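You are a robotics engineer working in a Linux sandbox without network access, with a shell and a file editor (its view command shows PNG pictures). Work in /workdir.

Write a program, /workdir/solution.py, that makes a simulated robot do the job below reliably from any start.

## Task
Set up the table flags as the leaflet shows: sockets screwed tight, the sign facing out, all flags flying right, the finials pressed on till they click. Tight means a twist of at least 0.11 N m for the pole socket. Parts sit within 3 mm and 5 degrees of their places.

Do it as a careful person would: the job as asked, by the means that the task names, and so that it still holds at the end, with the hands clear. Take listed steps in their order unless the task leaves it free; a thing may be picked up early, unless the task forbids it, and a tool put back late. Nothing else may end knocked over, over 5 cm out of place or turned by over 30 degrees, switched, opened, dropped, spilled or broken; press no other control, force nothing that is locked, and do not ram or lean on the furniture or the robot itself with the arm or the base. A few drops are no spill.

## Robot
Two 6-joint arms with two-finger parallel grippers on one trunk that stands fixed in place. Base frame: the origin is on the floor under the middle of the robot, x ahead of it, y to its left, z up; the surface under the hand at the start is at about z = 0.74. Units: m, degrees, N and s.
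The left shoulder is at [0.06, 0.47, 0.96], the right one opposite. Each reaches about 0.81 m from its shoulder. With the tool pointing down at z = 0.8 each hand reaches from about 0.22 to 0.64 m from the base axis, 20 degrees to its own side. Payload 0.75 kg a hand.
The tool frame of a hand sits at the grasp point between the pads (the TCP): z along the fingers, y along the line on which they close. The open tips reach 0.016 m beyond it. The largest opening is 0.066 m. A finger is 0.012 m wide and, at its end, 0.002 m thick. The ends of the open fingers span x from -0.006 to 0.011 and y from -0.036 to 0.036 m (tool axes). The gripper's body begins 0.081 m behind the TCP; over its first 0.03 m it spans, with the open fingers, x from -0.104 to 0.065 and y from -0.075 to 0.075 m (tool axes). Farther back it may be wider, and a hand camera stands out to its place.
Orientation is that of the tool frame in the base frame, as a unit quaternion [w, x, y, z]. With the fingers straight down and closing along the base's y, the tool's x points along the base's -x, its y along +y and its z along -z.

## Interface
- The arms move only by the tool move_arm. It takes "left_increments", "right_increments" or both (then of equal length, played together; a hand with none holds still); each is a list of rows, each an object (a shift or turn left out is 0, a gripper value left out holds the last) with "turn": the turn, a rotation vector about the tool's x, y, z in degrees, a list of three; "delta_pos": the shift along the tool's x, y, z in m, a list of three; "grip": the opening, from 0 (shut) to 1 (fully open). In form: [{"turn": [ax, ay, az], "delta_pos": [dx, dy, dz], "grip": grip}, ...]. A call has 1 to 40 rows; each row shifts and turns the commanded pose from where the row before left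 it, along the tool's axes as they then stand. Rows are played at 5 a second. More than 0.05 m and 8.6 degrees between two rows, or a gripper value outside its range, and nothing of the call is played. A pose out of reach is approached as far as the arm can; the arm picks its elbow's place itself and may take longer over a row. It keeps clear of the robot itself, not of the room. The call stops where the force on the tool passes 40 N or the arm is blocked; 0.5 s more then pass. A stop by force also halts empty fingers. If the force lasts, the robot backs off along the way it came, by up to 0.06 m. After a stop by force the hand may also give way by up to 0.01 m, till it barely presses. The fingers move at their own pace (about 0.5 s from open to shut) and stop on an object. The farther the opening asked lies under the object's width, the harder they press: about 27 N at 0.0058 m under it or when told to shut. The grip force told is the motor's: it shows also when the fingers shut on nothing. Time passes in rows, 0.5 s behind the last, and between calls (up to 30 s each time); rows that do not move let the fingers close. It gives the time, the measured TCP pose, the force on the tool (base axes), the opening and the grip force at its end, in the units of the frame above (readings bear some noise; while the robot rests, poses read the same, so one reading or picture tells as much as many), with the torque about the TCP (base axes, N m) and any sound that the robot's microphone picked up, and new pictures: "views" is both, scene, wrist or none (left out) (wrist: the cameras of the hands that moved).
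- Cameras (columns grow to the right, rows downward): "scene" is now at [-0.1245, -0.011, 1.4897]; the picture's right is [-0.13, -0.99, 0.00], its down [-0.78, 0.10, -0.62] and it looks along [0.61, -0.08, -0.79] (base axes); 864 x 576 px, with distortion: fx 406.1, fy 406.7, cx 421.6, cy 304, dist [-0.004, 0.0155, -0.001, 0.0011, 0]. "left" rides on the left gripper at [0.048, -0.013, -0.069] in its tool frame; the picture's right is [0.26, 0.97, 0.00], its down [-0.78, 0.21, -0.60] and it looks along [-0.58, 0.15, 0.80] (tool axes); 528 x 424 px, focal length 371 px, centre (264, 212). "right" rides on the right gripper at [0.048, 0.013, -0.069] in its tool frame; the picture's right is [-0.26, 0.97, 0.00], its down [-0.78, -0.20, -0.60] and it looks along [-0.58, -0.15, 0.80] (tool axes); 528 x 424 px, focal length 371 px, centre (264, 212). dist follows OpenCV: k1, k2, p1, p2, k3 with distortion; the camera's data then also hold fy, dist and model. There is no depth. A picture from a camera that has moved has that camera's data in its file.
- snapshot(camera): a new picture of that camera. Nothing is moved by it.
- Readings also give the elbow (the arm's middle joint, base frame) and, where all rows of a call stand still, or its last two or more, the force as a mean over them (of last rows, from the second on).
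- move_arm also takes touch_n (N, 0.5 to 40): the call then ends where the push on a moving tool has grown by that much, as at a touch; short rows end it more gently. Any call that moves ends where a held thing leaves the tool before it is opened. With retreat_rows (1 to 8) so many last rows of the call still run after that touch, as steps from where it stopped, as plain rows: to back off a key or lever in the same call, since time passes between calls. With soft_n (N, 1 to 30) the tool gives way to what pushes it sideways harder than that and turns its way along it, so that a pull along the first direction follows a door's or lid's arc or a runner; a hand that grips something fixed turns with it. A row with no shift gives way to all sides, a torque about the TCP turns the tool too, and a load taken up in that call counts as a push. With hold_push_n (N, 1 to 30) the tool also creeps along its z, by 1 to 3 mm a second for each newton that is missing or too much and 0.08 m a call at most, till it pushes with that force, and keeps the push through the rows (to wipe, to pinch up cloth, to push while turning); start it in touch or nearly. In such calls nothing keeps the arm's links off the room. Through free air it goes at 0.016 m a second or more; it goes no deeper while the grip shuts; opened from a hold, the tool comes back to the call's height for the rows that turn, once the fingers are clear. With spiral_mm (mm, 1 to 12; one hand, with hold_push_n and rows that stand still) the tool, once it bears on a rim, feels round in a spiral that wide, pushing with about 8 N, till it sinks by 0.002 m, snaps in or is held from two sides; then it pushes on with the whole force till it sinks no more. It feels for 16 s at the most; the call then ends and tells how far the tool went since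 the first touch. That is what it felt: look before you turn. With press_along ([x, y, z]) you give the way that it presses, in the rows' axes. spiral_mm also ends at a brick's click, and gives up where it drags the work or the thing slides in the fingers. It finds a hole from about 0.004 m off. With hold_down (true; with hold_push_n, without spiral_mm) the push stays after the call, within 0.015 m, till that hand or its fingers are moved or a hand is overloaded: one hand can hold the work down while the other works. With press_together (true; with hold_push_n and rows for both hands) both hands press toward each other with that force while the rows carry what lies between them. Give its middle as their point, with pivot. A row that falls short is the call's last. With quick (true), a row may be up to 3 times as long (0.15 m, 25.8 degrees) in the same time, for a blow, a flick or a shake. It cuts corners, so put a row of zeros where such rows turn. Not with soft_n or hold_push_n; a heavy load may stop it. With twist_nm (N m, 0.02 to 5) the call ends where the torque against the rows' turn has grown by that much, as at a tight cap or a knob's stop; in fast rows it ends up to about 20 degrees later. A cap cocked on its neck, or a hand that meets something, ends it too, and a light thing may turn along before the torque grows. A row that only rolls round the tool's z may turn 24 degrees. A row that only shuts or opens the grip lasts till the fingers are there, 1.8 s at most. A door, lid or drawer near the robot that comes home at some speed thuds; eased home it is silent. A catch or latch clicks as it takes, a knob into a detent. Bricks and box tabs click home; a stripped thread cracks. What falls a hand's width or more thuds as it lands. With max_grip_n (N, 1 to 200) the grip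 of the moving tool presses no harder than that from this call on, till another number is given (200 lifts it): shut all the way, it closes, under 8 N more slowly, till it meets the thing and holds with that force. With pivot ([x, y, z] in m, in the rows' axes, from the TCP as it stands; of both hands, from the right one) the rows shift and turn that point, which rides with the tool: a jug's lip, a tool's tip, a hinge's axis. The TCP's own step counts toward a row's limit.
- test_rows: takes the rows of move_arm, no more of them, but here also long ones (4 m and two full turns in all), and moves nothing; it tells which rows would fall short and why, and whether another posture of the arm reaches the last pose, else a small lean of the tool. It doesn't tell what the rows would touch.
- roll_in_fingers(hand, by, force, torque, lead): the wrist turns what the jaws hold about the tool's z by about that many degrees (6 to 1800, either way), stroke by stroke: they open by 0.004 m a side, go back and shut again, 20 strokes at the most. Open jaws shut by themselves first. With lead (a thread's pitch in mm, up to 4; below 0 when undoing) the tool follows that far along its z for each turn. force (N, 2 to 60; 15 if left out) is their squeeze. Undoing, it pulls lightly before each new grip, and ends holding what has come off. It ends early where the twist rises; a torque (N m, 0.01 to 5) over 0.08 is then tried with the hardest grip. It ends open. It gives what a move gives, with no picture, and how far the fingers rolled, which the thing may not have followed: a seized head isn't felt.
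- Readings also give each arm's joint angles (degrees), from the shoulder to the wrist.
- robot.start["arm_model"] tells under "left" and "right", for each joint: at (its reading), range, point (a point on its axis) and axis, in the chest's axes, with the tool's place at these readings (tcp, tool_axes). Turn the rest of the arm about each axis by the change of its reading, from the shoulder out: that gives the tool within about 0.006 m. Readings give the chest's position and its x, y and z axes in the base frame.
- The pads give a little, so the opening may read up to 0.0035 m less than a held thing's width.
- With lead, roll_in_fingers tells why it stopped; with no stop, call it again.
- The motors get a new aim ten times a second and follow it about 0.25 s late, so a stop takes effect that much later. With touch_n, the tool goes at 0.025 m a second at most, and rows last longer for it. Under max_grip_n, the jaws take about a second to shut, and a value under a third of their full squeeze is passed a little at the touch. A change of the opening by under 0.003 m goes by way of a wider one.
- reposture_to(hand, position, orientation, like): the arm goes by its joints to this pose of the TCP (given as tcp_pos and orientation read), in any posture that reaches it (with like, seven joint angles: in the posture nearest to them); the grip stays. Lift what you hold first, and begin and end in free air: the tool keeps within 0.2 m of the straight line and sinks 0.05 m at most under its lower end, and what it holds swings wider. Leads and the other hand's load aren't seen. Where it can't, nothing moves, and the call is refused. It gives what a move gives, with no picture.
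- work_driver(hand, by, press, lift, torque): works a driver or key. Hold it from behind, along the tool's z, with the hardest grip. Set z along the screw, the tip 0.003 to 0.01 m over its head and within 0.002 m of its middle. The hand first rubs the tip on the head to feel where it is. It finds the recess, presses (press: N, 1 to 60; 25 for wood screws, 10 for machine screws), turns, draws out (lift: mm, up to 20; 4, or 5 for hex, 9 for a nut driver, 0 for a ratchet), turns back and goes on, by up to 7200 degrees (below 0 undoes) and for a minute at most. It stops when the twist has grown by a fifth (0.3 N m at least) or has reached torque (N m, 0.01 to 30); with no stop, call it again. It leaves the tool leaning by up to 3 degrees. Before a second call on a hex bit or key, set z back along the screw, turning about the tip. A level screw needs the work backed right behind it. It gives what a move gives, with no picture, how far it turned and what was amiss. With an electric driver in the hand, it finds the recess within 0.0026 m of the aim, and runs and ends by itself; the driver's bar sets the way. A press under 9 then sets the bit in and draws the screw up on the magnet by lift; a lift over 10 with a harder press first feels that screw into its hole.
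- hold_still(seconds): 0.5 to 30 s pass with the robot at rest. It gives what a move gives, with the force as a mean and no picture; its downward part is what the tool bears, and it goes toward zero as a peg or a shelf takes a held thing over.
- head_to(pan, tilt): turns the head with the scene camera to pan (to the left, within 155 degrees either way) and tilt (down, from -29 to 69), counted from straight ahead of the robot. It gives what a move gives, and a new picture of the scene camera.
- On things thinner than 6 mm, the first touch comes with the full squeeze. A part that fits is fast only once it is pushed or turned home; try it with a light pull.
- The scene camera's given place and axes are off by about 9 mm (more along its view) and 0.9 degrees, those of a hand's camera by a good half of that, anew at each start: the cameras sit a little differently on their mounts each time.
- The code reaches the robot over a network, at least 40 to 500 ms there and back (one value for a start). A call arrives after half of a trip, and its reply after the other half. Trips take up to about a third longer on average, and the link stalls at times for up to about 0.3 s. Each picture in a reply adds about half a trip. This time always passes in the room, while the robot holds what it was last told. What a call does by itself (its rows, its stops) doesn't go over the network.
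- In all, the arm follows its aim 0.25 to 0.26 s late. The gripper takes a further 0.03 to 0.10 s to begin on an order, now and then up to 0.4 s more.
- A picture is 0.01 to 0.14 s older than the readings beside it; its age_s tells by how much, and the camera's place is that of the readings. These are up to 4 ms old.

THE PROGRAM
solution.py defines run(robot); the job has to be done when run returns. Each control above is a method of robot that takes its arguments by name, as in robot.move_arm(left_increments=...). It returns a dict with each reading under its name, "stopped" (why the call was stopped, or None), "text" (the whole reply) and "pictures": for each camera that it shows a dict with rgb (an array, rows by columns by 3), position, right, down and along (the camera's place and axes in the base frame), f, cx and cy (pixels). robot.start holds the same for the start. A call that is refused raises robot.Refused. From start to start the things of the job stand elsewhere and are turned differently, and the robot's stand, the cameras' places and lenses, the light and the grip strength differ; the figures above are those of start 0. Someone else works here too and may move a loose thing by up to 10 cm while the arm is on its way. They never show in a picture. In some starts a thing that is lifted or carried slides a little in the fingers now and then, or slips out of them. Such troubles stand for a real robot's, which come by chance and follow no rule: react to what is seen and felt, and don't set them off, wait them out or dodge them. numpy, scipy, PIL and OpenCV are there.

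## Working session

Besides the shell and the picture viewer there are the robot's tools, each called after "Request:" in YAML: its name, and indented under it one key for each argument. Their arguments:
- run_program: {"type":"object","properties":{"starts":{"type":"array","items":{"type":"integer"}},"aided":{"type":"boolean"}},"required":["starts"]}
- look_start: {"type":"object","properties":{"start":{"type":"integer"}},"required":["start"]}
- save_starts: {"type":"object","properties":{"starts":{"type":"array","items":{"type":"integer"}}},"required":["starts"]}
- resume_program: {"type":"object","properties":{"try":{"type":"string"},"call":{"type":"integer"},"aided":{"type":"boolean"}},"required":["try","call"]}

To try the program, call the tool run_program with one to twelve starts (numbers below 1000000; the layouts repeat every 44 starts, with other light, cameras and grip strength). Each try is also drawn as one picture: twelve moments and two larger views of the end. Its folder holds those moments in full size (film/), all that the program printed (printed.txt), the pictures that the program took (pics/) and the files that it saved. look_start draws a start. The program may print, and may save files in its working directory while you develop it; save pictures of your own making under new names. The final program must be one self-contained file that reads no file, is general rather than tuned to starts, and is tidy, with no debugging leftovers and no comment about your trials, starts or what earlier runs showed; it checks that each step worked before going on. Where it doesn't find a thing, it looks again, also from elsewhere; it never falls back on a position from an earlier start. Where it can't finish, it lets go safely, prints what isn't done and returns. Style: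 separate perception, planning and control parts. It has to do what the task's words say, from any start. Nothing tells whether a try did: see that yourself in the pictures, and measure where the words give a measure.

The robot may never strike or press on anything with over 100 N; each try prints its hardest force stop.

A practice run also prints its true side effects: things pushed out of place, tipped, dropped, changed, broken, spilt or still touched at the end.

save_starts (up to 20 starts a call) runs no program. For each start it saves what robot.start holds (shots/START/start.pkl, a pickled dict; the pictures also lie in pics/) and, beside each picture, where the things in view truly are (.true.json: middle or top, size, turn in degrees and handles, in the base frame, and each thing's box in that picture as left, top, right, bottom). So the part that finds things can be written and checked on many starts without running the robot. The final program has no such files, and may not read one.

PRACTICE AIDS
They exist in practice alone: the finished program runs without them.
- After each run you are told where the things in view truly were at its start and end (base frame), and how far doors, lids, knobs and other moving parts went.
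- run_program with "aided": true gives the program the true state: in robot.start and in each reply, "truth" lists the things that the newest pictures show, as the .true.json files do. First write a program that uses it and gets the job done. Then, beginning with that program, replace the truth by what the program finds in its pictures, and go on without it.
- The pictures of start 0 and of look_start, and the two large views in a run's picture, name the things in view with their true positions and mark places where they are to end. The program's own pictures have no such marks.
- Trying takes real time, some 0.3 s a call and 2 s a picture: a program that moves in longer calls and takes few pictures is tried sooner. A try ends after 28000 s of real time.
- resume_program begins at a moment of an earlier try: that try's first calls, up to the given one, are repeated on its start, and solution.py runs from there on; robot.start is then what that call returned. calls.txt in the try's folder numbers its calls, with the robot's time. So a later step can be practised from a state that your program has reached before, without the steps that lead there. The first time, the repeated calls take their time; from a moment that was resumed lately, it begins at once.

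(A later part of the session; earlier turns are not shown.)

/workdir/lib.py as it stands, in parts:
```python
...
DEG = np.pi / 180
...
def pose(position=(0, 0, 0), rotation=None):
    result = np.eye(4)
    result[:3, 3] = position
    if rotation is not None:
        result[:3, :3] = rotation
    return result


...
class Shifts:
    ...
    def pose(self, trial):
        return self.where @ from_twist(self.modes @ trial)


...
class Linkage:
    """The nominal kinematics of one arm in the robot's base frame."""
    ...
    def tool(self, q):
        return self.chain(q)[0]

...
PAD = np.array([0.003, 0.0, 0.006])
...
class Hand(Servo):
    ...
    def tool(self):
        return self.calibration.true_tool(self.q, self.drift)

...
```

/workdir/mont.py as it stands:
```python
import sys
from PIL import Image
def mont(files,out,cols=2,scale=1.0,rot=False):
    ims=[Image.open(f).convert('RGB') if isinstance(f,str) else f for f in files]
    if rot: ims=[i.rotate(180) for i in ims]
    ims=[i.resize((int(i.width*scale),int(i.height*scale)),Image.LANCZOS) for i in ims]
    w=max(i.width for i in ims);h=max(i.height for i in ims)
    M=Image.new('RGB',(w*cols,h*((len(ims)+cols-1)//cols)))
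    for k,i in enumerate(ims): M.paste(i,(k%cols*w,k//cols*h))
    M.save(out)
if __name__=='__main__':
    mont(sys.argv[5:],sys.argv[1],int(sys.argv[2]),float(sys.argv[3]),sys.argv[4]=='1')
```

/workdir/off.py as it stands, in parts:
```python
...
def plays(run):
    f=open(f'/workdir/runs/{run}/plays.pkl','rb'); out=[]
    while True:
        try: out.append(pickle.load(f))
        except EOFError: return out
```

```bash
cd /workdir && python3 mont.py v/a.png 1 2 1 runs/038_start904/pics/207_right.png && cat > solution.py <<'EOF'
import numpy as np
from scipy.spatial.transform import Rotation
def brief(robot, r):
    s = robot.snapshot(camera='right')
    t = [(t['centre'], t['yaw']) for t in s.get('truth', []) if t['name'] == 'pole socket' and t['centre'][2] > .785]
    print(r['right_tcp_pos'], r['right_ft_force'], r['right_ft_torque'], r['right_opening'], r['right_joint angles'], r['stopped'], t)
def run(robot):
    a = 2.0
    p = np.array([0.003, 0, 0])
    d = (p - Rotation.from_rotvec([0, 0, np.radians(a)]).apply(p)).tolist()
    for k in range(4):
        r = robot.move_arm(right_increments=[{'turn': [0, 0, a], 'delta_pos': d}] * 4)
        brief(robot, r)
EOF
```

```text
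(no output)
```

View /workdir/v/a.png

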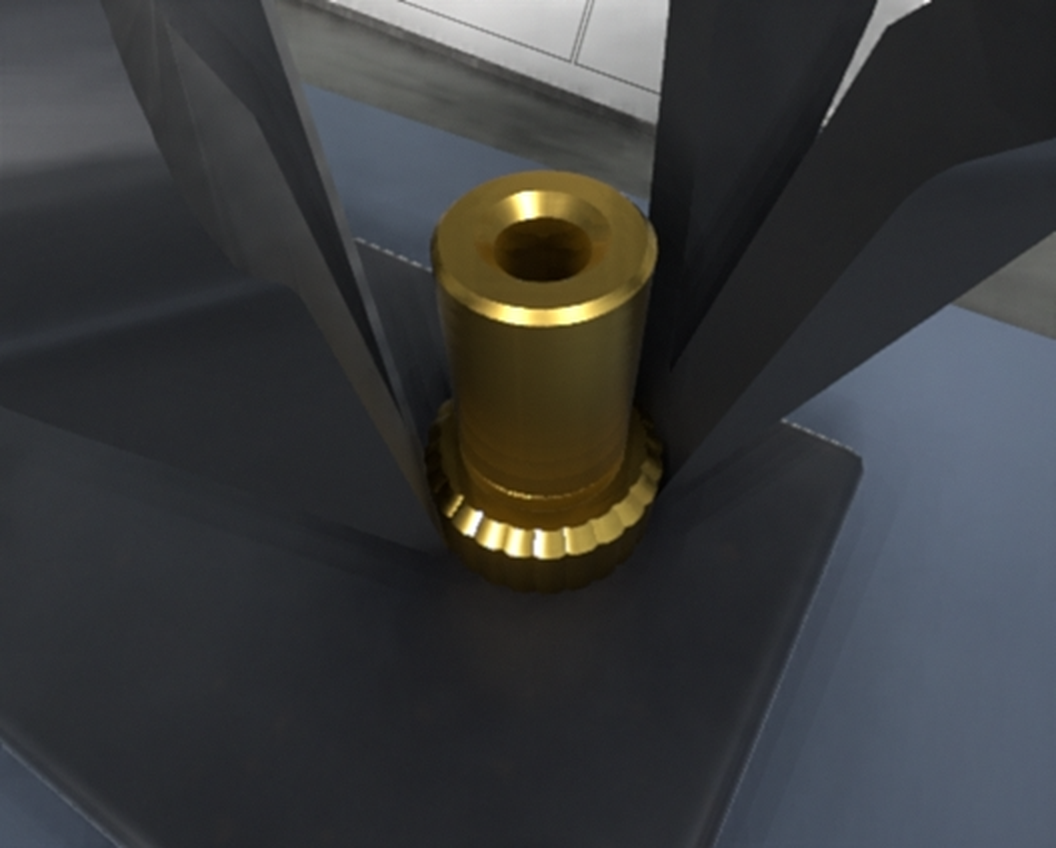

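Request:
resume_program:
  try: "037_start904"
  call: 170
  aided: true

```text
start 904: the program ran to its end; ended at 346 s after 8 calls; force stops 0; side effects: flag socket0 is still touched; picture: runs/039_start904/film.png
truly, at the start (base frame, m): flag pole middle [0.588, 0.18, 0.839], turned -90.0 degrees; teal flag middle [0.438, -0.367, 0.784], turned -90.0 degrees; flag pole middle [0.588, 0.242, 0.839], turned -90.0 degrees; orange flag middle [0.588, -0.368, 0.784], turned -90.0 degrees; flag pole middle [0.588, 0.304, 0.839], turned -90.0 degrees; purple flag middle [0.513, -0.368, 0.784], turned -90.0 degrees; welcome sign middle [0.403, -0.13, 0.766], turned -90.0 degrees; pole socket middle [0.499, 0.187, 0.77], turned -128.0 degrees; ball finial middle [0.411, 0.138, 0.763], turned 59.0 degrees; pole socket middle [0.481, 0.234, 0.77], turned -177.0 degrees; ball finial middle [0.305, 0.241, 0.754], turned -47.0 degrees; pole socket middle [0.442, 0.306, 0.77], turned -86.0 degrees; ball finial middle [0.365, 0.404, 0.754], turned 64.0 degrees; flag board middle [0.488, -0.05, 0.759], turned -90.0 degrees; flag plinth middle [0.548, -0.05, 0.765], turned -90.0 degrees
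truly, at the end (base frame, m): flag pole middle [0.588, 0.18, 0.839], turned -90.0 degrees; teal flag middle [0.438, -0.367, 0.784], turned -90.0 degrees; flag pole middle [0.588, 0.242, 0.839], turned -90.0 degrees; orange flag middle [0.588, -0.368, 0.784], turned -90.0 degrees; flag pole middle [0.588, 0.304, 0.839], turned -90.0 degrees; purple flag middle [0.513, -0.367, 0.784], turned -90.0 degrees; welcome sign middle [0.403, -0.13, 0.766], turned -90.0 degrees; pole socket middle [0.559, -0.176, 0.792], turned -163.0 degrees; ball finial middle [0.411, 0.138, 0.763], turned 59.0 degrees; pole socket middle [0.481, 0.234, 0.77], turned -177.0 degrees; ball finial middle [0.305, 0.241, 0.754], turned -47.0 degrees; pole socket middle [0.442, 0.306, 0.77], turned -86.0 degrees; ball finial middle [0.365, 0.404, 0.754], turned 64.0 degrees; flag plinth middle [0.546, -0.051, 0.765], turned -91.0 degrees; flag board middle [0.488, -0.05, 0.759], turned -90.0 degrees; flag leaflet middle [0.788, -0.021, 0.873], turned -96.0 degrees
[0.5619, -0.1745, 0.7869] [4.1, 1.4, -0.2] [-0.07, -0.03, 0.21] 0.0262 [31.0, 63.1, 0.0, 37.6, -1.7, 81.2, -13.5] None [([0.559, -0.176, 0.792], -144.0)]
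[0.5622, -0.1748, 0.7869] [-8.3, -5.7, -1.0] [-0.16, -0.34, 0.3] 0.0262 [31.0, 63.1, 0.0, 37.7, -1.7, 81.1, -6.2] None [([0.559, -0.176, 0.792], -150.0)]
[0.5624, -0.1751, 0.787] [-12.3, -7.8, -0.6] [-0.06, -0.35, 0.32] 0.0262 [31.0, 63.0, 0.0, 37.9, -1.7, 81.0, 2.2] None [([0.559, -0.176, 0.792], -158.0)]
[0.5627, -0.1756, 0.7869] [-7.9, -5.5, 0.5] [-0.14, -0.34, 0.65] 0.0262 [30.9, 63.0, 0.0, 37.9, -1.7, 80.9, 9.2] None [([0.559, -0.176, 0.792], -163.0)]
```

```bash
cd /workdir && cat > solution.py <<'EOF'
def run(robot):
    print('\n'.join(l for l in robot.start['text'].split('\n') if not l.startswith(('left', 'chest'))))
    r = robot.snapshot(camera='right')
    r = robot.snapshot(camera='scene')
    for t in r.get('truth', []):
        if t['name'] in ('flag plinth', 'pole socket'): print(t['name'], t['centre'], t['yaw'], t['tilt'])
EOF
```

```text
(no output)
```

Request:
resume_program:
  try: "037_start904"
  call: 171
  aided: true

```text
start 904: the program ran to its end; ended at 344 s after 2 calls; force stops 0; side effects: flag socket0 is still touched; picture: runs/040_start904/film.png
truly, at the start (base frame, m): flag pole middle [0.588, 0.18, 0.839], turned -90.0 degrees; teal flag middle [0.438, -0.367, 0.784], turned -90.0 degrees; flag pole middle [0.588, 0.242, 0.839], turned -90.0 degrees; orange flag middle [0.588, -0.368, 0.784], turned -90.0 degrees; flag pole middle [0.588, 0.304, 0.839], turned -90.0 degrees; purple flag middle [0.513, -0.368, 0.784], turned -90.0 degrees; welcome sign middle [0.403, -0.13, 0.766], turned -90.0 degrees; pole socket middle [0.499, 0.187, 0.77], turned -128.0 degrees; ball finial middle [0.411, 0.138, 0.763], turned 59.0 degrees; pole socket middle [0.481, 0.234, 0.77], turned -177.0 degrees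; ball finial middle [0.305, 0.241, 0.754], turned -47.0 degrees; pole socket middle [0.442, 0.306, 0.77], turned -86.0 degrees; ball finial middle [0.365, 0.404, 0.754], turned 64.0 degrees; flag board middle [0.488, -0.05, 0.759], turned -90.0 degrees; flag plinth middle [0.548, -0.05, 0.765], turned -90.0 degrees
truly, at the end (base frame, m): flag pole middle [0.588, 0.18, 0.839], turned -90.0 degrees; teal flag middle [0.438, -0.367, 0.784], turned -90.0 degrees; flag pole middle [0.588, 0.242, 0.839], turned -90.0 degrees; orange flag middle [0.588, -0.368, 0.784], turned -90.0 degrees; flag pole middle [0.588, 0.304, 0.839], turned -90.0 degrees; purple flag middle [0.513, -0.367, 0.784], turned -90.0 degrees; welcome sign middle [0.403, -0.13, 0.766], turned -90.0 degrees; pole socket middle [0.554, -0.176, 0.792], turned -158.0 degrees; ball finial middle [0.411, 0.138, 0.763], turned 59.0 degrees; pole socket middle [0.481, 0.234, 0.77], turned -177.0 degrees; ball finial middle [0.305, 0.241, 0.754], turned -47.0 degrees; pole socket middle [0.442, 0.306, 0.77], turned -86.0 degrees; ball finial middle [0.365, 0.404, 0.754], turned 64.0 degrees; flag plinth middle [0.544, -0.051, 0.765], turned -92.0 degrees; flag board middle [0.488, -0.05, 0.759], turned -90.0 degrees; flag leaflet middle [0.788, -0.021, 0.873], turned -96.0 degrees
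time_s: 343.0
right_tcp_pos: [0.5579, -0.1759, 0.787]
right_orientation: [-0.016, -0.249, 0.968, -0.022]
right_ft_force: [8.3, 5.2, 1.1]
right_ft_torque: [-0.18, 0.17, -0.33]
right_opening: 0.0264
right_finger_force: 33.3
right_joint angles: [31.2, 62.2, 0.0, 39.4, -1.9, 80.9, 2.7]
right_elbow: [0.3099, -0.3151, 1.0477]
right joints allow a turn about the tool's z of: [170.0, -170.0]
head pan, tilt: [0.1, 52.0]
stopped in row 14 (right hand): the torque grew by the amount asked; the commanded pose is now the measured one
pole socket [0.554, -0.176, 0.792] -158.0 0
pole socket [0.481, 0.234, 0.77] -177.0 0
pole socket [0.442, 0.306, 0.77] -86.0 0
flag plinth [0.544, -0.051, 0.765] -92.0 0
```

```bash
cd /workdir && cat > solution.py <<'EOF'
import numpy as np
from scipy.spatial.transform import Rotation
def brief(robot, r):
    s = robot.snapshot(camera='right')
    t = [(t['centre'], t['yaw']) for t in s.get('truth', []) if t['name'] == 'pole socket' and t['centre'][2] > .785]
    print(r['right_tcp_pos'], r['right_ft_force'], r['right_ft_torque'], r['right_opening'], r['right_joint angles'], r['stopped'], t)
def run(robot):
    a = 2.0
    p = np.array([0.003, 0, 0])
    d = (p - Rotation.from_rotvec([0, 0, np.radians(a)]).apply(p)).tolist()
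    for k in range(4):
        r = robot.move_arm(right_increments=[{'turn': [0, 0, a], 'delta_pos': d}] * 16, twist_nm=0.15)
        brief(robot, r)
EOF
```

```text
(no output)
```

Request:
resume_program:
  try: "037_start904"
  call: 170
  aided: true

```text
start 904: the program ran to its end; ended at 351 s after 8 calls; force stops 0; side effects: flag socket0 is still touched; picture: runs/041_start904/film.png
truly, at the start (base frame, m): flag pole middle [0.588, 0.18, 0.839], turned -90.0 degrees; teal flag middle [0.438, -0.367, 0.784], turned -90.0 degrees; flag pole middle [0.588, 0.242, 0.839], turned -90.0 degrees; orange flag middle [0.588, -0.368, 0.784], turned -90.0 degrees; flag pole middle [0.588, 0.304, 0.839], turned -90.0 degrees; purple flag middle [0.513, -0.368, 0.784], turned -90.0 degrees; welcome sign middle [0.403, -0.13, 0.766], turned -90.0 degrees; pole socket middle [0.499, 0.187, 0.77], turned -128.0 degrees; ball finial middle [0.411, 0.138, 0.763], turned 59.0 degrees; pole socket middle [0.481, 0.234, 0.77], turned -177.0 degrees; ball finial middle [0.305, 0.241, 0.754], turned -47.0 degrees; pole socket middle [0.442, 0.306, 0.77], turned -86.0 degrees; ball finial middle [0.365, 0.404, 0.754], turned 64.0 degrees; flag board middle [0.488, -0.05, 0.759], turned -90.0 degrees; flag plinth middle [0.548, -0.05, 0.765], turned -90.0 degrees
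truly, at the end (base frame, m): flag pole middle [0.588, 0.18, 0.839], turned -90.0 degrees; teal flag middle [0.438, -0.367, 0.784], turned -90.0 degrees; flag pole middle [0.588, 0.242, 0.839], turned -90.0 degrees; orange flag middle [0.588, -0.368, 0.784], turned -90.0 degrees; flag pole middle [0.588, 0.304, 0.839], turned -90.0 degrees; purple flag middle [0.513, -0.367, 0.784], turned -90.0 degrees; welcome sign middle [0.403, -0.13, 0.766], turned -90.0 degrees; pole socket middle [0.559, -0.176, 0.792], turned -163.0 degrees; ball finial middle [0.411, 0.138, 0.763], turned 59.0 degrees; pole socket middle [0.481, 0.234, 0.77], turned -177.0 degrees; ball finial middle [0.305, 0.241, 0.754], turned -47.0 degrees; pole socket middle [0.442, 0.306, 0.77], turned -86.0 degrees; ball finial middle [0.365, 0.404, 0.754], turned 64.0 degrees; flag plinth middle [0.547, -0.051, 0.765], turned -91.0 degrees; flag board middle [0.488, -0.05, 0.759], turned -90.0 degrees; flag leaflet middle [0.788, -0.021, 0.873], turned -96.0 degrees
[0.5625, -0.1756, 0.7868] [8.0, 5.9, 1.3] [-0.17, 0.03, -0.3] 0.0261 [30.9, 63.1, 0.0, 37.7, -1.7, 81.2, 8.2] stopped in row 16 (right hand): the torque grew by the amount asked; the commanded pose is now the measured one [([0.559, -0.176, 0.792], -163.0)]
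[0.5624, -0.1756, 0.7868] [11.9, 8.1, 1.2] [-0.18, 0.09, -0.26] 0.0261 [30.9, 63.1, 0.0, 37.7, -1.7, 81.2, 9.1] stopped in row 3 (right hand): the torque grew by the amount asked; the commanded pose is now the measured one [([0.559, -0.176, 0.792], -163.0)]
[0.5628, -0.1756, 0.7867] [13.0, 8.1, 0.3] [-0.17, 0.1, -0.2] 0.0263 [30.9, 63.0, 0.0, 37.8, -1.7, 81.0, 9.7] stopped in row 3 (right hand): the torque grew by the amount asked; the commanded pose is now the measured one [([0.559, -0.176, 0.792], -163.0)]
[0.563, -0.1755, 0.7868] [11.3, 8.1, 0.6] [-0.2, 0.17, -0.14] 0.0263 [30.9, 63.0, 0.0, 37.9, -1.8, 80.9, 10.3] stopped in row 3 (right hand): the torque grew by the amount asked; the commanded pose is now the measured one [([0.559, -0.176, 0.792], -163.0)]
```

```bash
cd /workdir && grep -h "^stroke" runs/035_start12[0-6]/dev.txt | grep " 0.15 " | cut -c1-170 | head -70
```

```text
stroke [ 15.8 -15.7] total 1071.3 0.15 False 26.4 [-0.2 -0.2  0.8] 0.26 ('[  73 -126  792] 86 0', (array([59., -1.]), -90.0))
stroke [16.  13.6] total 1073.7 0.15 True 26.7 [0.  0.2 0.4] -0.13 ('[  73 -126  792] 83 0', (array([59., -1.]), -90.0))
stroke [16.  11.3] total 1078.4 0.15 True 26.4 [-0.   0.1 -0.3] 0.02 ('[  73 -126  792] 78 0', (array([59., -1.]), -90.0))
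stroke [16.1 13.1] total 1081.4 0.15 True 26.2 [-0.3 -0.1 -0.4] -0.19 ('[  73 -126  792] 79 0', (array([59., -1.]), -90.0))
stroke [16.2 13.2] total 1084.4 0.15 True 26.3 [-0.3 -0.1  0.5] -0.16 ('[  73 -126  792] 79 0', (array([59., -1.]), -90.0))
stroke [15.9 13.4] total 1086.9 0.15 True 26.3 [ 0.2  0.3 -0.2] -0.2 ('[  73 -126  792] 79 0', (array([59., -1.]), -90.0))
stroke [ 16.2 -16.1] total 1072.4 0.15 False 27.2 [-0.4  0.5  0.8] 0.12 ('[ 72  -2 792] -140 0', (array([59., -2.]), -90.0))
stroke [15.8 -8.5] total 1096.7 0.15 True 26.9 [0.6 1.2 0.7] -0.16 ('[ 73  -2 792] -150 0', (array([59., -2.]), -90.0))
stroke [ 16.2 -16.1] total 1129.0 0.15 False 27.0 [-1.2  0.1  0.3] 0.1 ('[ 73  -2 792] -159 0', (array([59., -2.]), -90.0))
stroke [16.1 15.5] total 1129.6 0.15 True 26.2 [-0.2 -0.1 -1.4] 0.02 ('[ 73  -2 792] -159 0', (array([59., -2.]), -90.0))
stroke [16.2 15.2] total 1130.6 0.15 True 26.3 [-0.6 -0.3 -0.9] -0.01 ('[ 72  -2 792] -159 0', (array([58., -2.]), -90.0))
stroke [ 45.2 -39.9] total 85.2 0.1 False 18.1 [-1.4  0.3 -0.7] 0.15 ('[ 73 123 795] 168 0', (array([59., -2.]), -90.0))
stroke [ 45.2 -40.3] total 595.0 0.1 False 18.3 [-0.6 -0.4  1.8] 0.15 ('[ 73 124 793] 3 0', (array([58., -1.]), -90.0))
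stroke [ 16.1 -16. ] total 1053.0 0.15 False 26.3 [-0.1  0.7 -0.1] 0.1 ('[ 72 124 792] -98 0', (array([58., -1.]), -90.0))
stroke [15.8 -5.2] total 1074.0 0.15 True 26.4 [ 0.2 -0.2 -0.5] -0.12 ('[ 72 124 792] -121 0', (array([58., -1.]), -90.0))
stroke [ 15.9 -15.1] total 1105.0 0.15 False 27.2 [ 0.   0.3 -1. ] 0.51 ('[ 73 124 792] -127 0', (array([58., -1.]), -90.0))
stroke [15.9 14.5] total 1106.4 0.15 True 26.9 [ 0.6 -0.   0.4] -0.19 ('[ 73 124 792] -127 0', (array([58., -1.]), -90.0))
stroke [15.7 14.9] total 1107.1 0.15 True 26.8 [ 0.2 -0.1 -0.1] -0.13 ('[ 73 124 792] -127 0', (array([58., -1.]), -90.0))
stroke [ 15.9 -11.8] total 1134.8 0.15 True 27.0 [-0.4  0.6 -1. ] -0.07 ('[ 73 124 792] -127 0', (array([58., -1.]), -90.0))
stroke [ 15.8 -15.3] total 1070.7 0.15 False 27.1 [ 0.1 -0.7 -0.2] 0.32 ('[  72 -125  792] 19 0', (array([59.,  0.]), -90.0))
stroke [16.3  4.9] total 1082.2 0.15 True 26.5 [ 0.  -0.9 -0.6] -0.09 ('[  72 -125  792] 8 0', (array([59.,  0.]), -90.0))
stroke [16.   7.6] total 1090.5 0.15 True 26.7 [ 1.1 -0.3  0.5] -0.27 ('[  72 -125  792] 8 0', (array([59.,  0.]), -90.0))
stroke [15.7  8.8] total 1097.4 0.15 True 26.5 [-0.1 -1.  -0.3] -0.04 ('[  72 -125  792] 8 0', (array([59.,  0.]), -90.0))
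stroke [16.   4.2] total 1109.3 0.15 True 26.6 [-0.2 -0.9  0.1] -0.11 ('[  72 -125  792] 8 0', (array([59.,  0.]), -90.0))
stroke [16.3  8.1] total 1117.4 0.15 True 26.9 [ 0.2 -0.7  0.2] -0.12 ('[  72 -125  792] 8 0', (array([59.,  0.]), -90.0))
stroke [ 15.6 -15.8] total 1069.9 0.15 False 26.7 [-1.5 -0.6 -2.9] 0.31 ('[ 72  -2 792] -42 0', (array([58., -1.]), -91.0))
stroke [15.7  9.5] total 1076.1 0.15 True 26.6 [ 0.3 -0.   2. ] -0.2 ('[ 72  -2 792] -49 0', (array([58., -1.]), -91.0))
stroke [16.5 13. ] total 1079.6 0.15 True 26.2 [ 0.2 -0.7 -2.2] -0.26 ('[ 72  -2 792] -51 0', (array([58., -1.]), -91.0))
stroke [15.7 14.4] total 1080.9 0.15 True 25.9 [-0.1 -0.9 -2. ] -0.28 ('[ 72  -2 792] -51 0', (array([58., -1.]), -91.0))
stroke [15.9 14.4] total 1082.4 0.15 True 26.2 [ 0.3 -0.2 -0.2] -0.31 ('[ 72  -2 792] -51 0', (array([58., -2.]), -91.0))
stroke [16.  14.9] total 1083.6 0.15 True 26.2 [0.5 0.4 0.5] -0.28 ('[ 72  -2 792] -51 0', (array([58., -2.]), -91.0))
stroke [ 16.  -15.8] total 1072.0 0.15 False 27.1 [-0.1 -0.3  0.4] 0.22 ('[ 73 123 792] -64 0', (array([58., -2.]), -91.0))
stroke [15.8 -7.4] total 1095.1 0.15 True 26.8 [ 0.9 -1.   2.2] -0.11 ('[ 73 123 792] -78 0', (array([58., -2.]), -91.0))
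stroke [ 16.1 -11.1] total 1122.3 0.15 True 27.1 [-0.8  0.5 -0.8] -0.24 ('[ 73 123 792] -80 0', (array([58., -2.]), -91.0))
stroke [15.9 14.6] total 1123.6 0.15 True 26.8 [-0.5 -0.3  0.1] -0.22 ('[ 73 123 792] -80 0', (array([58., -2.]), -91.0))
stroke [100.1 -99.6] total 399.7 0.1 False 18.0 [ 0.3 -0.4 -0.5] 0.15 ('[  74 -125  794] -127 0', (array([60.,  0.]), -90.0))
stroke [100.  -99.7] total 599.4 0.1 False 18.1 [ 0.1 -0.5 -0.6] 0.15 ('[  74 -125  793] 35 0', (array([60.,  0.]), -90.0))
stroke [100.1 -99.7] total 799.2 0.1 False 18.2 [ 0.  -0.9  0.1] 0.15 ('[  74 -125  793] -166 0', (array([60.,  0.]), -90.0))
stroke [ 16.1 -15.9] total 1072.0 0.15 False 27.2 [0.7 0.1 0.7] 0.14 ('[  73 -125  792] -79 0', (array([60.,  0.]), -90.0))
stroke [15.8 -1.8] total 1089.6 0.15 True 27.2 [ 1.2 -0.2 -0.3] -0.03 ('[  72 -125  792] -97 0', (array([59.,  0.]), -90.0))
stroke [16.  10.6] total 1095.0 0.15 True 26.3 [ 0.6 -0.6  0.6] -0.2 ('[  72 -125  792] -101 0', (array([59.,  0.]), -90.0))
stroke [16.1 11.4] total 1099.8 0.15 True 26.7 [ 0.8 -0.2  0.4] -0.19 ('[  72 -125  792] -101 0', (array([59.,  0.]), -90.0))
stroke [16.  10.8] total 1104.9 0.15 True 26.3 [ 0.  -0.7 -1.3] -0.27 ('[  72 -125  792] -101 0', (array([59.,  0.]), -90.0))
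stroke [16.1 10.8] total 1110.2 0.15 True 26.4 [ 1.4 -0.   0.9] -0.27 ('[  72 -125  792] -101 0', (array([59.,  0.]), -91.0))
stroke [ 20.2 -20.1] total 1039.8 0.1 False 18.2 [ 0.5  0.3 -0.2] 0.15 ('[ 72  -1 792] -153 0', (array([58., -1.]), -91.0))
stroke [ 15.8 -15.7] total 1071.3 0.15 False 26.5 [0.3 0.2 0.4] 0.28 ('[ 72  -1 792] 173 0', (array([58., -1.]), -91.0))
stroke [16.   4.2] total 1083.0 0.15 True 26.7 [0.  0.2 0.1] -0.12 ('[ 72  -1 792] 161 0', (array([58., -1.]), -91.0))
stroke [16.5  1. ] total 1098.5 0.15 True 26.6 [-0.5 -0.2  0.6] -0.09 ('[ 72  -1 792] 152 0', (array([58., -1.]), -91.0))
stroke [15.8  1.3] total 1113.0 0.15 True 27.2 [-0.5 -0.5  0.5] -0.34 ('[ 72  -1 792] 152 0', (array([58., -1.]), -91.0))
stroke [16.3  1.1] total 1128.3 0.15 True 27.3 [-0.5 -0.6  0.4] -0.35 ('[ 72  -1 792] 152 0', (array([58., -1.]), -91.0))
stroke [ 75.1 -69.8] total 289.4 0.1 False 18.1 [ 0.6  0.8 -0.5] 0.15 ('[ 73 124 794] -143 0', (array([58.,  0.]), -90.0))
stroke [ 74.9 -70.2] total 724.4 0.1 False 17.7 [ 0.5  1.  -1.7] 0.15 ('[ 73 125 793] 141 0', (array([58.,  0.]), -90.0))
stroke [ 15.9 -16.2] total 1071.9 0.15 False 26.1 [ 1.1 -0.   0.7] 0.12 ('[ 72 125 792] 152 0', (array([57.,  0.]), -90.0))
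stroke [ 16.1 -16.1] total 1104.1 0.15 False 26.2 [1.3 0.4 1.3] 0.17 ('[ 72 125 792] 118 0', (array([57.,  0.]), -90.0))
stroke [ 16.  -15.4] total 1135.5 0.15 False 26.6 [1.1 0.7 0.1] 0.56 ('[ 72 125 792] 87 0', (array([57.,  0.]), -90.0))
stroke [15.9 14.3] total 1137.0 0.15 True 27.2 [0.  0.  0.8] -0.31 ('[ 72 125 792] 88 0', (array([57.,  0.]), -90.0))
stroke [15.6 13.6] total 1139.1 0.15 True 27.0 [ 0.1  0.2 -0. ] -0.35 ('[ 72 125 792] 88 0', (array([57.,  0.]), -90.0))
stroke [16.  13.7] total 1141.3 0.15 True 26.9 [0.5 0.2 0.4] -0.31 ('[ 72 125 792] 88 0', (array([57.,  0.]), -90.0))
stroke [ 16.1 -15.9] total 1071.9 0.15 False 26.9 [0.5 0.3 1. ] 0.08 ('[  73 -126  792] 59 0', (array([60.,  0.]), -90.0))
stroke [ 16.2 -15.7] total 1103.8 0.15 False 26.0 [-0.4 -0.5 -0.8] 0.27 ('[  73 -126  792] 27 0', (array([60.,  0.]), -90.0))
stroke [15.8  9.9] total 1109.7 0.15 True 26.3 [-0.   0.1 -0.2] -0.08 ('[  73 -125  792] 21 0', (array([60.,  0.]), -90.0))
stroke [16.2 14.8] total 1111.2 0.15 True 26.1 [-0.1 -0.7  0. ] -0.1 ('[  73 -125  792] 21 0', (array([60.,  0.]), -90.0))
stroke [15.8 15. ] total 1112.0 0.15 True 26.3 [0.1 0.1 0.6] -0.18 ('[  73 -125  792] 21 0', (array([60.,  0.]), -90.0))
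stroke [15.8 14.7] total 1113.1 0.15 True 26.2 [0.6 0.4 0.4] -0.14 ('[  73 -125  792] 21 0', (array([60.,  0.]), -90.0))
stroke [15.9 15.2] total 1113.8 0.15 True 26.2 [-0.  -0.2  0.2] -0.21 ('[  73 -125  792] 21 0', (array([60.,  0.]), -90.0))
stroke [ 69.9 -70.1] total 839.1 0.1 False 18.2 [ 0.5 -0.2  0.9] 0.15 ('[ 73   0 793] 7 0', (array([59.,  0.]), -90.0))
stroke [ 16.3 -16.1] total 1073.2 0.15 False 27.0 [ 0.1 -0.1 -0.1] 0.2 ('[ 73   0 792] 134 0', (array([59.,  0.]), -90.0))
stroke [ 16.  -15.8] total 1105.1 0.15 False 27.1 [ 0.1 -0.1 -0.2] 0.26 ('[ 73   0 792] 120 0', (array([59.,  0.]), -90.0))
stroke [16.1 10.5] total 1110.7 0.15 True 26.1 [-0.5  0.2  0.2] 0.02 ('[ 73   0 792] 114 0', (array([59.,  0.]), -90.0))
stroke [16.1 13. ] total 1113.7 0.15 True 26.2 [-0.2 -0.   0.2] -0.27 ('[ 73   0 792] 114 0', (array([59.,  0.]), -90.0))
```

```bash
cd /workdir && cat dev/p2z_survey.py && sed -n '/^# ---- where to look from/,/^# ---- how to turn/p' dev/p3z_grasps.py && grep -n "#dev" dev/p6_job.py && grep -n "CUPS\|BOARD\b\|WOODWORK\|FURNITURE\|FIXED_BEADS\|surface_z" dev/p*.py | cut -c1-150
```

```text
# ---- finding the board and the loose parts ----

def find_board(view):
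    """The board's pose in the base frame, from a picture of the scene camera, or None. Sets the view's pose."""
    pieces = [(BOARD, 1.0), (PLINTH, 1.0), (SLOT_RIM, 0.5)]
    best = -np.inf, None
    for x, y, yaw in product((0.35, 0.45, 0.55), (-0.2, -0.1, 0, 0.1), (-8, -4, 0, 4, 8)):
        where = pose([x, y, 0], turn_z(yaw * DEG))
        shifts = np.array(list(product(np.arange(-5, 5.1, 1), np.arange(-5, 5.1, 1), [0]))) * 0.01
        score = np.zeros(len(shifts))
        for solids, weight in pieces:
            for tone, points, normals in view.outline(solids, inverse(view.told) @ where, step=12.0):
                pixels = view.pixels(points + (shifts @ view.told[:3, :3])[:, None])
                edge = contrast(tone, view.colours(pixels - 4 * normals), view.colours(pixels + 4 * normals))
                score += weight * edge.mean(1)
        best = max(best, (score.max(), shifted(where, shifts[score.argmax()])), key=lambda entry: entry[0])
    guess = best[1]
    doubt = (spread(np.array([8, 8, 1]), np.array([0.1, 0.1, 2.5]))
             + seen_from(inverse(guess) @ view.told, spread(9, 0.7)))
    groups = [BOARD, PLINTH, SLOT_RIM] + [[solid] for solid in WOODWORK[:3]]
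    fit = fit_pose([Sight(view, groups, inverse(view.told))], guess, doubt, tries=4)
    if fit.support < 0.4:
        return None
    view.pose = inverse(fit.pose) @ view.told
    level = turn_between(fit.pose[:3, 2], UP)
    origin = view.told[:3, 3] + level @ (fit.pose[:3, 3] - view.told[:3, 3])
    return pose(origin * [1, 1, 0], level @ fit.pose[:3, :3])


BOARD_COLOUR = np.array([73, 77, 79])
# For each colour: its hue and how far that may stray, in degrees, and its usual saturation.
PAINTS = {'brass': (44, 16, 0.5), 'teal': (177, 25, 0.55), 'orange': (25, 10, 0.7), 'purple': (275, 35, 0.35),
          'red': (6, 14, 0.5)}
PAINTED = {'socket': SHAPES['socket'], 'finial': SHAPES['finial'], 'pole': SHAPES['pole'][:1],
           'flag': SHAPES['flag'][1:], 'sign': SHAPES['sign']}


def surface_z(spot):
    """The height of what a loose part rests on at this spot."""
    solid = FURNITURE[:3]
    return solid[((solid[:, 0, :2] < spot[:2]) & (spot[:2] < solid[:, 1, :2])).all(1), 1, 2].max(initial=TABLE_Z)


def resting_poses(kind):
    """The ways in which a part can stand or lie, with the middle of its paint over the origin."""
    turns = [turn_z(yaw * DEG) for yaw in {'flag': range(0, 360, 10), 'sign': range(-90, 90, 10)}.get(kind, [0])]
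    if kind in ROUND:
        turns += [turn_z(yaw * DEG) @ turn_y(np.pi / 2) for yaw in range(0, 360, 10 if kind == 'pole' else 30)]
    points = np.concatenate([solid.points for solid in SHAPES[kind]])
    paint = np.concatenate([solid.points for solid in PAINTED[kind]])
    middle = (paint.min(0) + paint.max(0)) / 2
    return [(pose(np.r_[-(r @ middle)[:2], -(points @ r[2]).min()], r), middle) for r in turns]


class Survey:
    """Finds the loose parts by their colours in a picture of the scene camera."""

    def __init__(self, view):
        self.view, self.to_camera = view, inverse(view.pose)
        board = np.median(view.smooth[self.mask(BOARD) > 0], axis=0)
        balanced = view.smooth * (BOARD_COLOUR / board / 255).astype(np.float32)
        self.hue, self.saturation, _ = cv2.split(cv2.cvtColor(balanced, cv2.COLOR_RGB2HSV))
        self.open = self.mask([block((-300, 165), (-540, 560), (740, 790)), block((-300, 100), (-420, 0), (740, 825))])
        self.explain(SLOT_RIM + WOODWORK)

    def mask(self, solids):
        """How much of each pixel the solids cover."""
        result = np.zeros(self.view.size[::-1], np.uint8)
        for solid in solids:
            corners = self.view.pixels(self.view.hull(carry(self.to_camera, solid.points)))
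            cv2.fillConvexPoly(result, np.round(corners * 16).astype(np.int32), 1, shift=4)
        return result.astype(np.float32)

    def explain(self, solids):
        """Takes what is known out of the search."""
        self.open *= 1 - cv2.dilate(self.mask(solids), np.ones((3, 3)))

    def paint(self, colour):
        hue, stray, usual = PAINTS[colour]
        return (np.abs((self.hue - hue + 180) % 360 - 180) < stray) * np.clip(4 * self.saturation / usual - 2.6, 0, 1)

    def shows(self, part):
        """The share of a part's paint that is seen where the part should be."""
        mask = self.mask([solid.at(part.pose) for solid in PAINTED[part.kind]])
        return (mask * self.paint(part.colour)).sum() / max(mask.sum(), 1)

    def match(self, kind, paint, pixel, rest, middle):
        """Slides one resting pose's silhouette round a pixel: (how well it covers the paint, pose)."""
        height, spot = carry(rest, middle)[2], np.array([0, 0, BOARD_Z])
        for _ in range(2):
            spot = self.view.on_level(pixel, surface_z(spot) + height)
        where = shifted(rest, spot - height * UP)
        mask = self.mask([solid.at(where) for solid in PAINTED[kind]])
        x, y, w, h = cv2.boundingRect(mask.astype(np.uint8))
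        reach = 10
        if min(x, y) < reach + 2 or (self.view.size - [x + w, y + h]).min() < reach + 2:
            return 0.0, where
        shape = mask[y - 2:y + h + 2, x - 2:x + w + 2]
        window = np.s_[y - 2 - reach:y + h + 2 + reach, x - 2 - reach:x + w + 2 + reach]
        inside, around, known = (cv2.matchTemplate(image[window], template, cv2.TM_CCORR) for image, template in (
            (paint, shape), (paint, cv2.dilate(shape, np.ones((5, 5))) - shape), (1 - self.open, shape)))
        score = inside / (shape.sum() - 0.5 * known + around) * (0.88 + 0.12 * rest[2, 2])
        _, best, _, place = cv2.minMaxLoc(score)
        return best, shifted(where, self.view.on_level(pixel + np.array(place) - reach, spot[2]) - spot)

    def search(self, kind, colour):
        """The likeliest pose for a part that is not yet accounted for, or None. A pole has little paint to go by."""
        paint = (self.paint(colour) * self.open).astype(np.float32)
        _, _, stats, pixels = cv2.connectedComponentsWithStats((paint > 0.5).astype(np.uint8))
        found = [self.match(kind, paint, pixel, *rest) for pixel in pixels[1:][stats[1:, cv2.CC_STAT_AREA] >= 8]
                 for rest in resting_poses(kind)]
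        found = sorted(found, key=lambda entry: -entry[0])
        if not found or found[0][0] < 0.25:
            return None
        if kind in SET_DOWN:
            return found[0][1]
        sight = Sight(self.view, [SHAPES[kind]], self.to_camera)
        count, share = (300, 0.3) if kind == 'pole' else (40, 0.7)
        fits = [refine([sight], where, where, resting_doubt(where, 4, 4), (3.5, 2.5, 2.5))
                for score, where in found[:count] if score > share * found[0][0]]
        best = max(fits, key=lambda fit: fit.score)
        return best.pose if kind != 'pole' or best.support > 0.5 else None


def identify(view, kind, spot):
    """How a round part stands or lies near a spot, from a close picture."""
    sight, fits = Sight(view, [SHAPES[kind]], inverse(view.pose)), []
    for rest, _ in resting_poses(kind):
        where = shifted(rest, np.r_[spot[:2], surface_z(spot)])
        doubt = resting_doubt(where, 8, 1, 2, 1) if rest[2, 2] > 0.5 else resting_doubt(where, 8, 12, 4, 12)
        middle = pose(HEIGHT[kind] / 2 * UP)
        fits.append(fit_pose([sight], where, seen_from(middle, doubt), tries=2))
    return max(fits, key=lambda fit: fit.score * fit.support)


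def resting_doubt(where, shift, yaw, lift=0.5, tilt=0.3):
    """The covariance, in its own frame, of a part that may have slid and turned on its surface."""
    level = spread(np.array([shift, shift, lift]), np.array([tilt, tilt, yaw]))
    return seen_from(pose(rotation=where[:3, :3].T), level)
# ---- where to look from ----

def viewpoint(space, mount, spot, slope, width=0.0, across=None):
    """A tool pose whose camera has a clear sight of a spot and so much round it: (cost, pose).

    The camera looks down at about the given slope and, if it can, at right angles to across.
    """
    def aimed(heading, lean, distance):
        axes = grip_axes(heading * DEG, lean * DEG)
        ray = axes @ mount[:3, :3] @ unit([0, -0.28 if width else -0.12, 1])
        return [pose(spot - distance * ray - axes @ mount[:3, 3], axes)]

    def dislike(run):
        line = carry(run[0], mount[:3, 3]) - spot
        distance, ray = np.linalg.norm(line), unit(line)
        sight = spot + np.arange(0.03, distance, 0.008)[:, None] * ray
        blocked = space.room(np.c_[sight, np.full(len(sight), 0.005)]) < 0
        skew = 0.0 if across is None else ray @ unit(across * [1, 1, 0])
        return (5 * blocked + 6 * skew ** 2 + 6 * (np.arcsin(ray[2]) - slope) ** 2
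                + ((distance - 0.13 - 0.45 * width) / 0.12) ** 2)

    choices = (aimed(*entry) for entry in product(range(-100, 101, 10), range(-20, 71, 15), (0.14, 0.18, 0.23, 0.29)))
    cost, run = space.easiest(choices, dislike, keep=0.012)
    return cost, run and run[0]


def side_step(space, view, mount, start, bearer):
    """Where a hand's camera, covered as in the view, sees a bearer's top better than at start; None if nowhere near."""
    def seen(tool):
        to_camera = inverse(tool @ mount)
        top = [carry(to_camera, bearer.top)]
        return sum((cdist(points, top) < 0.045).sum() for _, points, _ in view.outline(bearer.solids(), to_camera))

    steps = product((0.0, -0.025, -0.05, -0.08, -0.11), (0.0, -0.02, 0.02, -0.04, 0.04), [0.0])
    goals = [shifted(start, turn_z(yaw_of(start)) @ step) for step in steps]
    runs = [between(start, goal, 4) for goal in goals if seen(goal) > 1.6 * seen(start) + 15]
    run = space.easiest(runs, lambda run: 12 * gap(start, run[-1])[0] - 0.1 * seen(run[-1]))[1]
    return run and run[-1]


def calibration_poses(hand):
    """Unlike tool poses from which the plinth is in full view, the farthest first."""
    sign = hand.linkage.sign
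    for aside, slope, width, heading in ((0.02, 50, 0.35, 10), (0.06, 70, 0.2, 50), (0.04, 40, 0.15, 25)):
        spot, across = np.array([0.06, -sign * aside, PLINTH_Z]), turn_z(sign * heading * DEG)[:, 1]
        tool = viewpoint(hand.space(FULL_OPENING), hand.mount, spot, slope * DEG, width, across)[1]
        if tool is not None:
            yield tool


# ---- how to turn a socket ----
60:        log_stock(self, view)  #dev
82:        log_identify(self, view, part, fit)  #dev
121:        log('  seated', kind, mm(offset[:3]), dg(offset[3:]))  #dev
166:        log('  flag yaw', dg(yaw_of(fit.pose)))  #dev
231:            log('STEP', name, self.robot.calls, self.robot.last['time_s'])  #dev
237:                log('SETBACK', setback)  #dev
dev/p1_kit.py:42:CUPS = [np.array([0.100, y, BOARD_Z]) for y in (0.230, 0.292, 0.354)]
dev/p1_kit.py:44:BOARD = [block((-160, 160), (-410, 410), (749, 749), 'board')]
dev/p1_kit.py:48:WOODWORK = ([lathe([(9.4, 749), (9.4, 779)], 'wood', 100, y) for y in (230, 292, 354)]
dev/p1_kit.py:104:FURNITURE = np.array([[(-200, -1200, 0), (800, 1200, 740)], [(-160, -410, 0), (160, 410, 749)],
dev/p1_kit.py:109:FIXED_BEADS = beads(([100], [230, 292, 354], [757, 770], 11), ([74], [-125, 0, 125], [777], 4),
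dev/p2z_survey.py:7:    pieces = [(BOARD, 1.0), (PLINTH, 1.0), (SLOT_RIM, 0.5)]
dev/p2z_survey.py:22:    groups = [BOARD, PLINTH, SLOT_RIM] + [[solid] for solid in WOODWORK[:3]]
dev/p2z_survey.py:40:def surface_z(spot):
dev/p2z_survey.py:42:    solid = FURNITURE[:3]
dev/p2z_survey.py:62:        board = np.median(view.smooth[self.mask(BOARD) > 0], axis=0)
dev/p2z_survey.py:66:        self.explain(SLOT_RIM + WOODWORK)
dev/p2z_survey.py:93:            spot = self.view.on_level(pixel, surface_z(spot) + height)
dev/p2z_survey.py:131:        where = shifted(rest, np.r_[spot[:2], surface_z(spot)])
dev/p3_planning.py:178:        self.boxes = np.r_[FURNITURE, [ROBOT_DECK + calibration.base[:3, 3]]]
dev/p3z_grasps.py:220:    others = np.concatenate([FIXED_BEADS] + [other.beads() for other in parts if other is not part])
dev/p4_control.py:157:        return Space(self.calibration, moving, np.concatenate([FIXED_BEADS, *obstacles, *also]), self.whim)
dev/p4_control.py:254:        return groups + ([BOARD] + [[solid] for solid in WOODWORK] if with_board else [])
dev/p6_job.py:25:        self.parts = [Part('pole', pose(cup)) for cup in CUPS]
dev/p6_job.py:50:        found += [pole for pole in (Part('pole', pose(cup)) for cup in CUPS) if survey.shows(pole) > 0.25]
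dev/p6_job.py:87:            part.pose = pose(np.r_[part.foot[:2], surface_z(part.foot)])
```

```bash
cd /workdir && cat > drag.py <<'EOF'
from off import *
import glob, sys, re
rows=[]
for d in sorted(glob.glob('runs/035_*')):
    run=d.split('/')[-1]
    P=plays(run)
    T={}
    for k,p in enumerate(P):
        if p['want'] is None or p['want'][2] or p['load'] or len(p['aims'])<8: continue
        L=Linkage(p['side'])
        want=p['want'][0]
        e=(L.tool(p['q'])@pose(PAD))[:3,3]-(L.tool(p['q0'])@pose(PAD))[:3,3]
        ew=(L.tool(want)@pose(PAD))[:3,3]-(L.tool(p['q0'])@pose(PAD))[:3,3]
        lean=np.degrees(np.arccos(-L.tool(p['q0'])[2,2]))
        rows.append((np.hypot(*e[:2])*1000,run,p['call'],p['side'],len(p['aims']),round(lean),(e*1000).round(1),(ew*1000).round(1),((want-p['q0'])/DEG).round(1),((p['aims'][0]-p['c0'])/DEG).round(2)[:3],(p['trim'][:,:3]/DEG).round(2).ravel(),bool(p['stopped'])))
print(len(rows))
b=[r for r in rows if r[4] in (16,17,18) and abs(r[8][5])<45]
print(len(b), np.percentile([r[0] for r in b],[50,90,99]))
for r in sorted(b,key=lambda r:-r[0])[:14]: print('%.1f'%r[0],*r[1:])
EOF
python3 drag.py
```

```text
482
135 [0.476 1.501 3.012]
3.8 035_start100 320 right 16 22 [-2.9  2.4  0.1] [-3.   2.4  0.2] [  4.    0.   -0.2 -16.    0.4  44.5] [ 0.78 -1.78  1.3 ] [-0.07  0.05 -0.48 -0.05  0.06 -0.27] False
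3.4 035_start90 292 left 17 4 [-1.8 -2.9 -0.4] [-4.7  2.9 -7.3] [  0.3  -0.2   1.8  -0.1  -0.8 -32. ] [ 0.28 -0.17  0.35] [-0.13 -1.    0.9  -0.02 -0.62  1.  ] False
2.3 035_start100 168 right 16 1 [1.2 1.9 1. ] [ 1.6  2.  -0.2] [-0.2 -0.2  0.5  0.4 -1.2 31.5] [ 0.22 -1.02  0.29] [-0.09 -0.84  0.74 -0.11 -0.63  0.97] False
2.2 035_start90 456 left 17 4 [ 1.3 -1.8  2. ] [-0.7  0.4  0.3] [  0.3  -0.1   0.1  -0.4   0.1 -31.5] [ 0.33 -0.99  0.23] [-0.11  0.01 -0.41 -0.06  0.32 -0.01] True
2.2 035_start90 301 left 16 4 [-1.1 -1.8 -0.4] [-3.2  1.9 -4.3] [  0.4  -0.    0.8  -0.3  -0.1 -31.6] [ 0.38 -0.1   0.19] [-0.06 -0.98  1.    0.02 -0.66  1.  ] False
2.1 035_start120 333 right 17 5 [1.6 1.4 1.3] [0.3 1.5 1.4] [ 1.9 -0.3  0.6 -6.1 -0.7 36.3] [ 0.38 -0.17  0.33] [-0.11 -0.03 -0.45 -0.02  0.05 -0.33] False
1.9 035_start100 480 left 17 8 [-0.3 -1.9  0.7] [1.  1.  1.9] [ -1.9  -0.1   0.1   6.1   0.2 -36.2] [-0.63 -1.96  1.07] [ 0.02 -0.58  0.16  0.04 -0.36  0.3 ] False
1.8 035_start120 493 left 17 16 [-1.5 -1.  -1. ] [-1.7 -0.4 -1.1] [ -3.6   0.4  -0.6  13.9   0.8 -41.7] [-0.38 -0.3   0.58] [-0.08 -0.47  0.04 -0.07 -0.32  0.13] False
1.8 035_start112 170 right 17 3 [-1.7 -0.5  1.1] [-0.2 -0.8 -0.8] [-0.1 -0.3  0.8 -0.3 -0.6 32. ] [ 0.38 -0.86  0.41] [-0.   -0.62  0.44  0.09 -0.64  0.64] False
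1.6 035_start120 530 left 16 16 [-0.5 -1.5 -0.9] [-0.9 -0.9 -1.9] [ -3.6   0.8  -1.3  13.8   1.1 -41.2] [-0.45 -0.98  0.84] [-0.06 -0.29  0.07 -0.03 -0.17  0.05] True
1.6 035_start115 524 left 17 17 [-1.2 -1.  -0.7] [-1.5 -0.2 -0.1] [ -3.9  -0.    0.   15.5   0.3 -44.3] [-0.67 -1.93  1.23] [-0.01 -0.29  0.04 -0.02 -0.16  0.16] True
1.6 035_start100 494 left 17 9 [-1.5  0.6  0.5] [1.2 1.5 0.1] [ -1.9   0.4  -0.6   6.2   0.8 -36.3] [-0.46  1.    0.5 ] [ 0.02 -0.53  0.13  0.04 -0.33  0.27] True
1.6 035_start115 540 left 16 17 [-1.5 -0.4 -0.8] [-1.2 -0.3 -0.4] [ -3.9   0.5  -1.   15.6   1.5 -44. ] [-0.48  0.94 -0.13] [-0.04 -0.21 -0.25 -0.07 -0.04  0.  ] True
1.6 035_start126 454 left 17 10 [-0.8  1.3 -0.7] [ 0.2  0.9 -0.6] [ -2.1  -0.    0.1   7.2  -0.2 -38.2] [-0.61 -1.57  1.  ] [ 0.02 -0.57  0.72  0.04 -0.53  0.91] False
```

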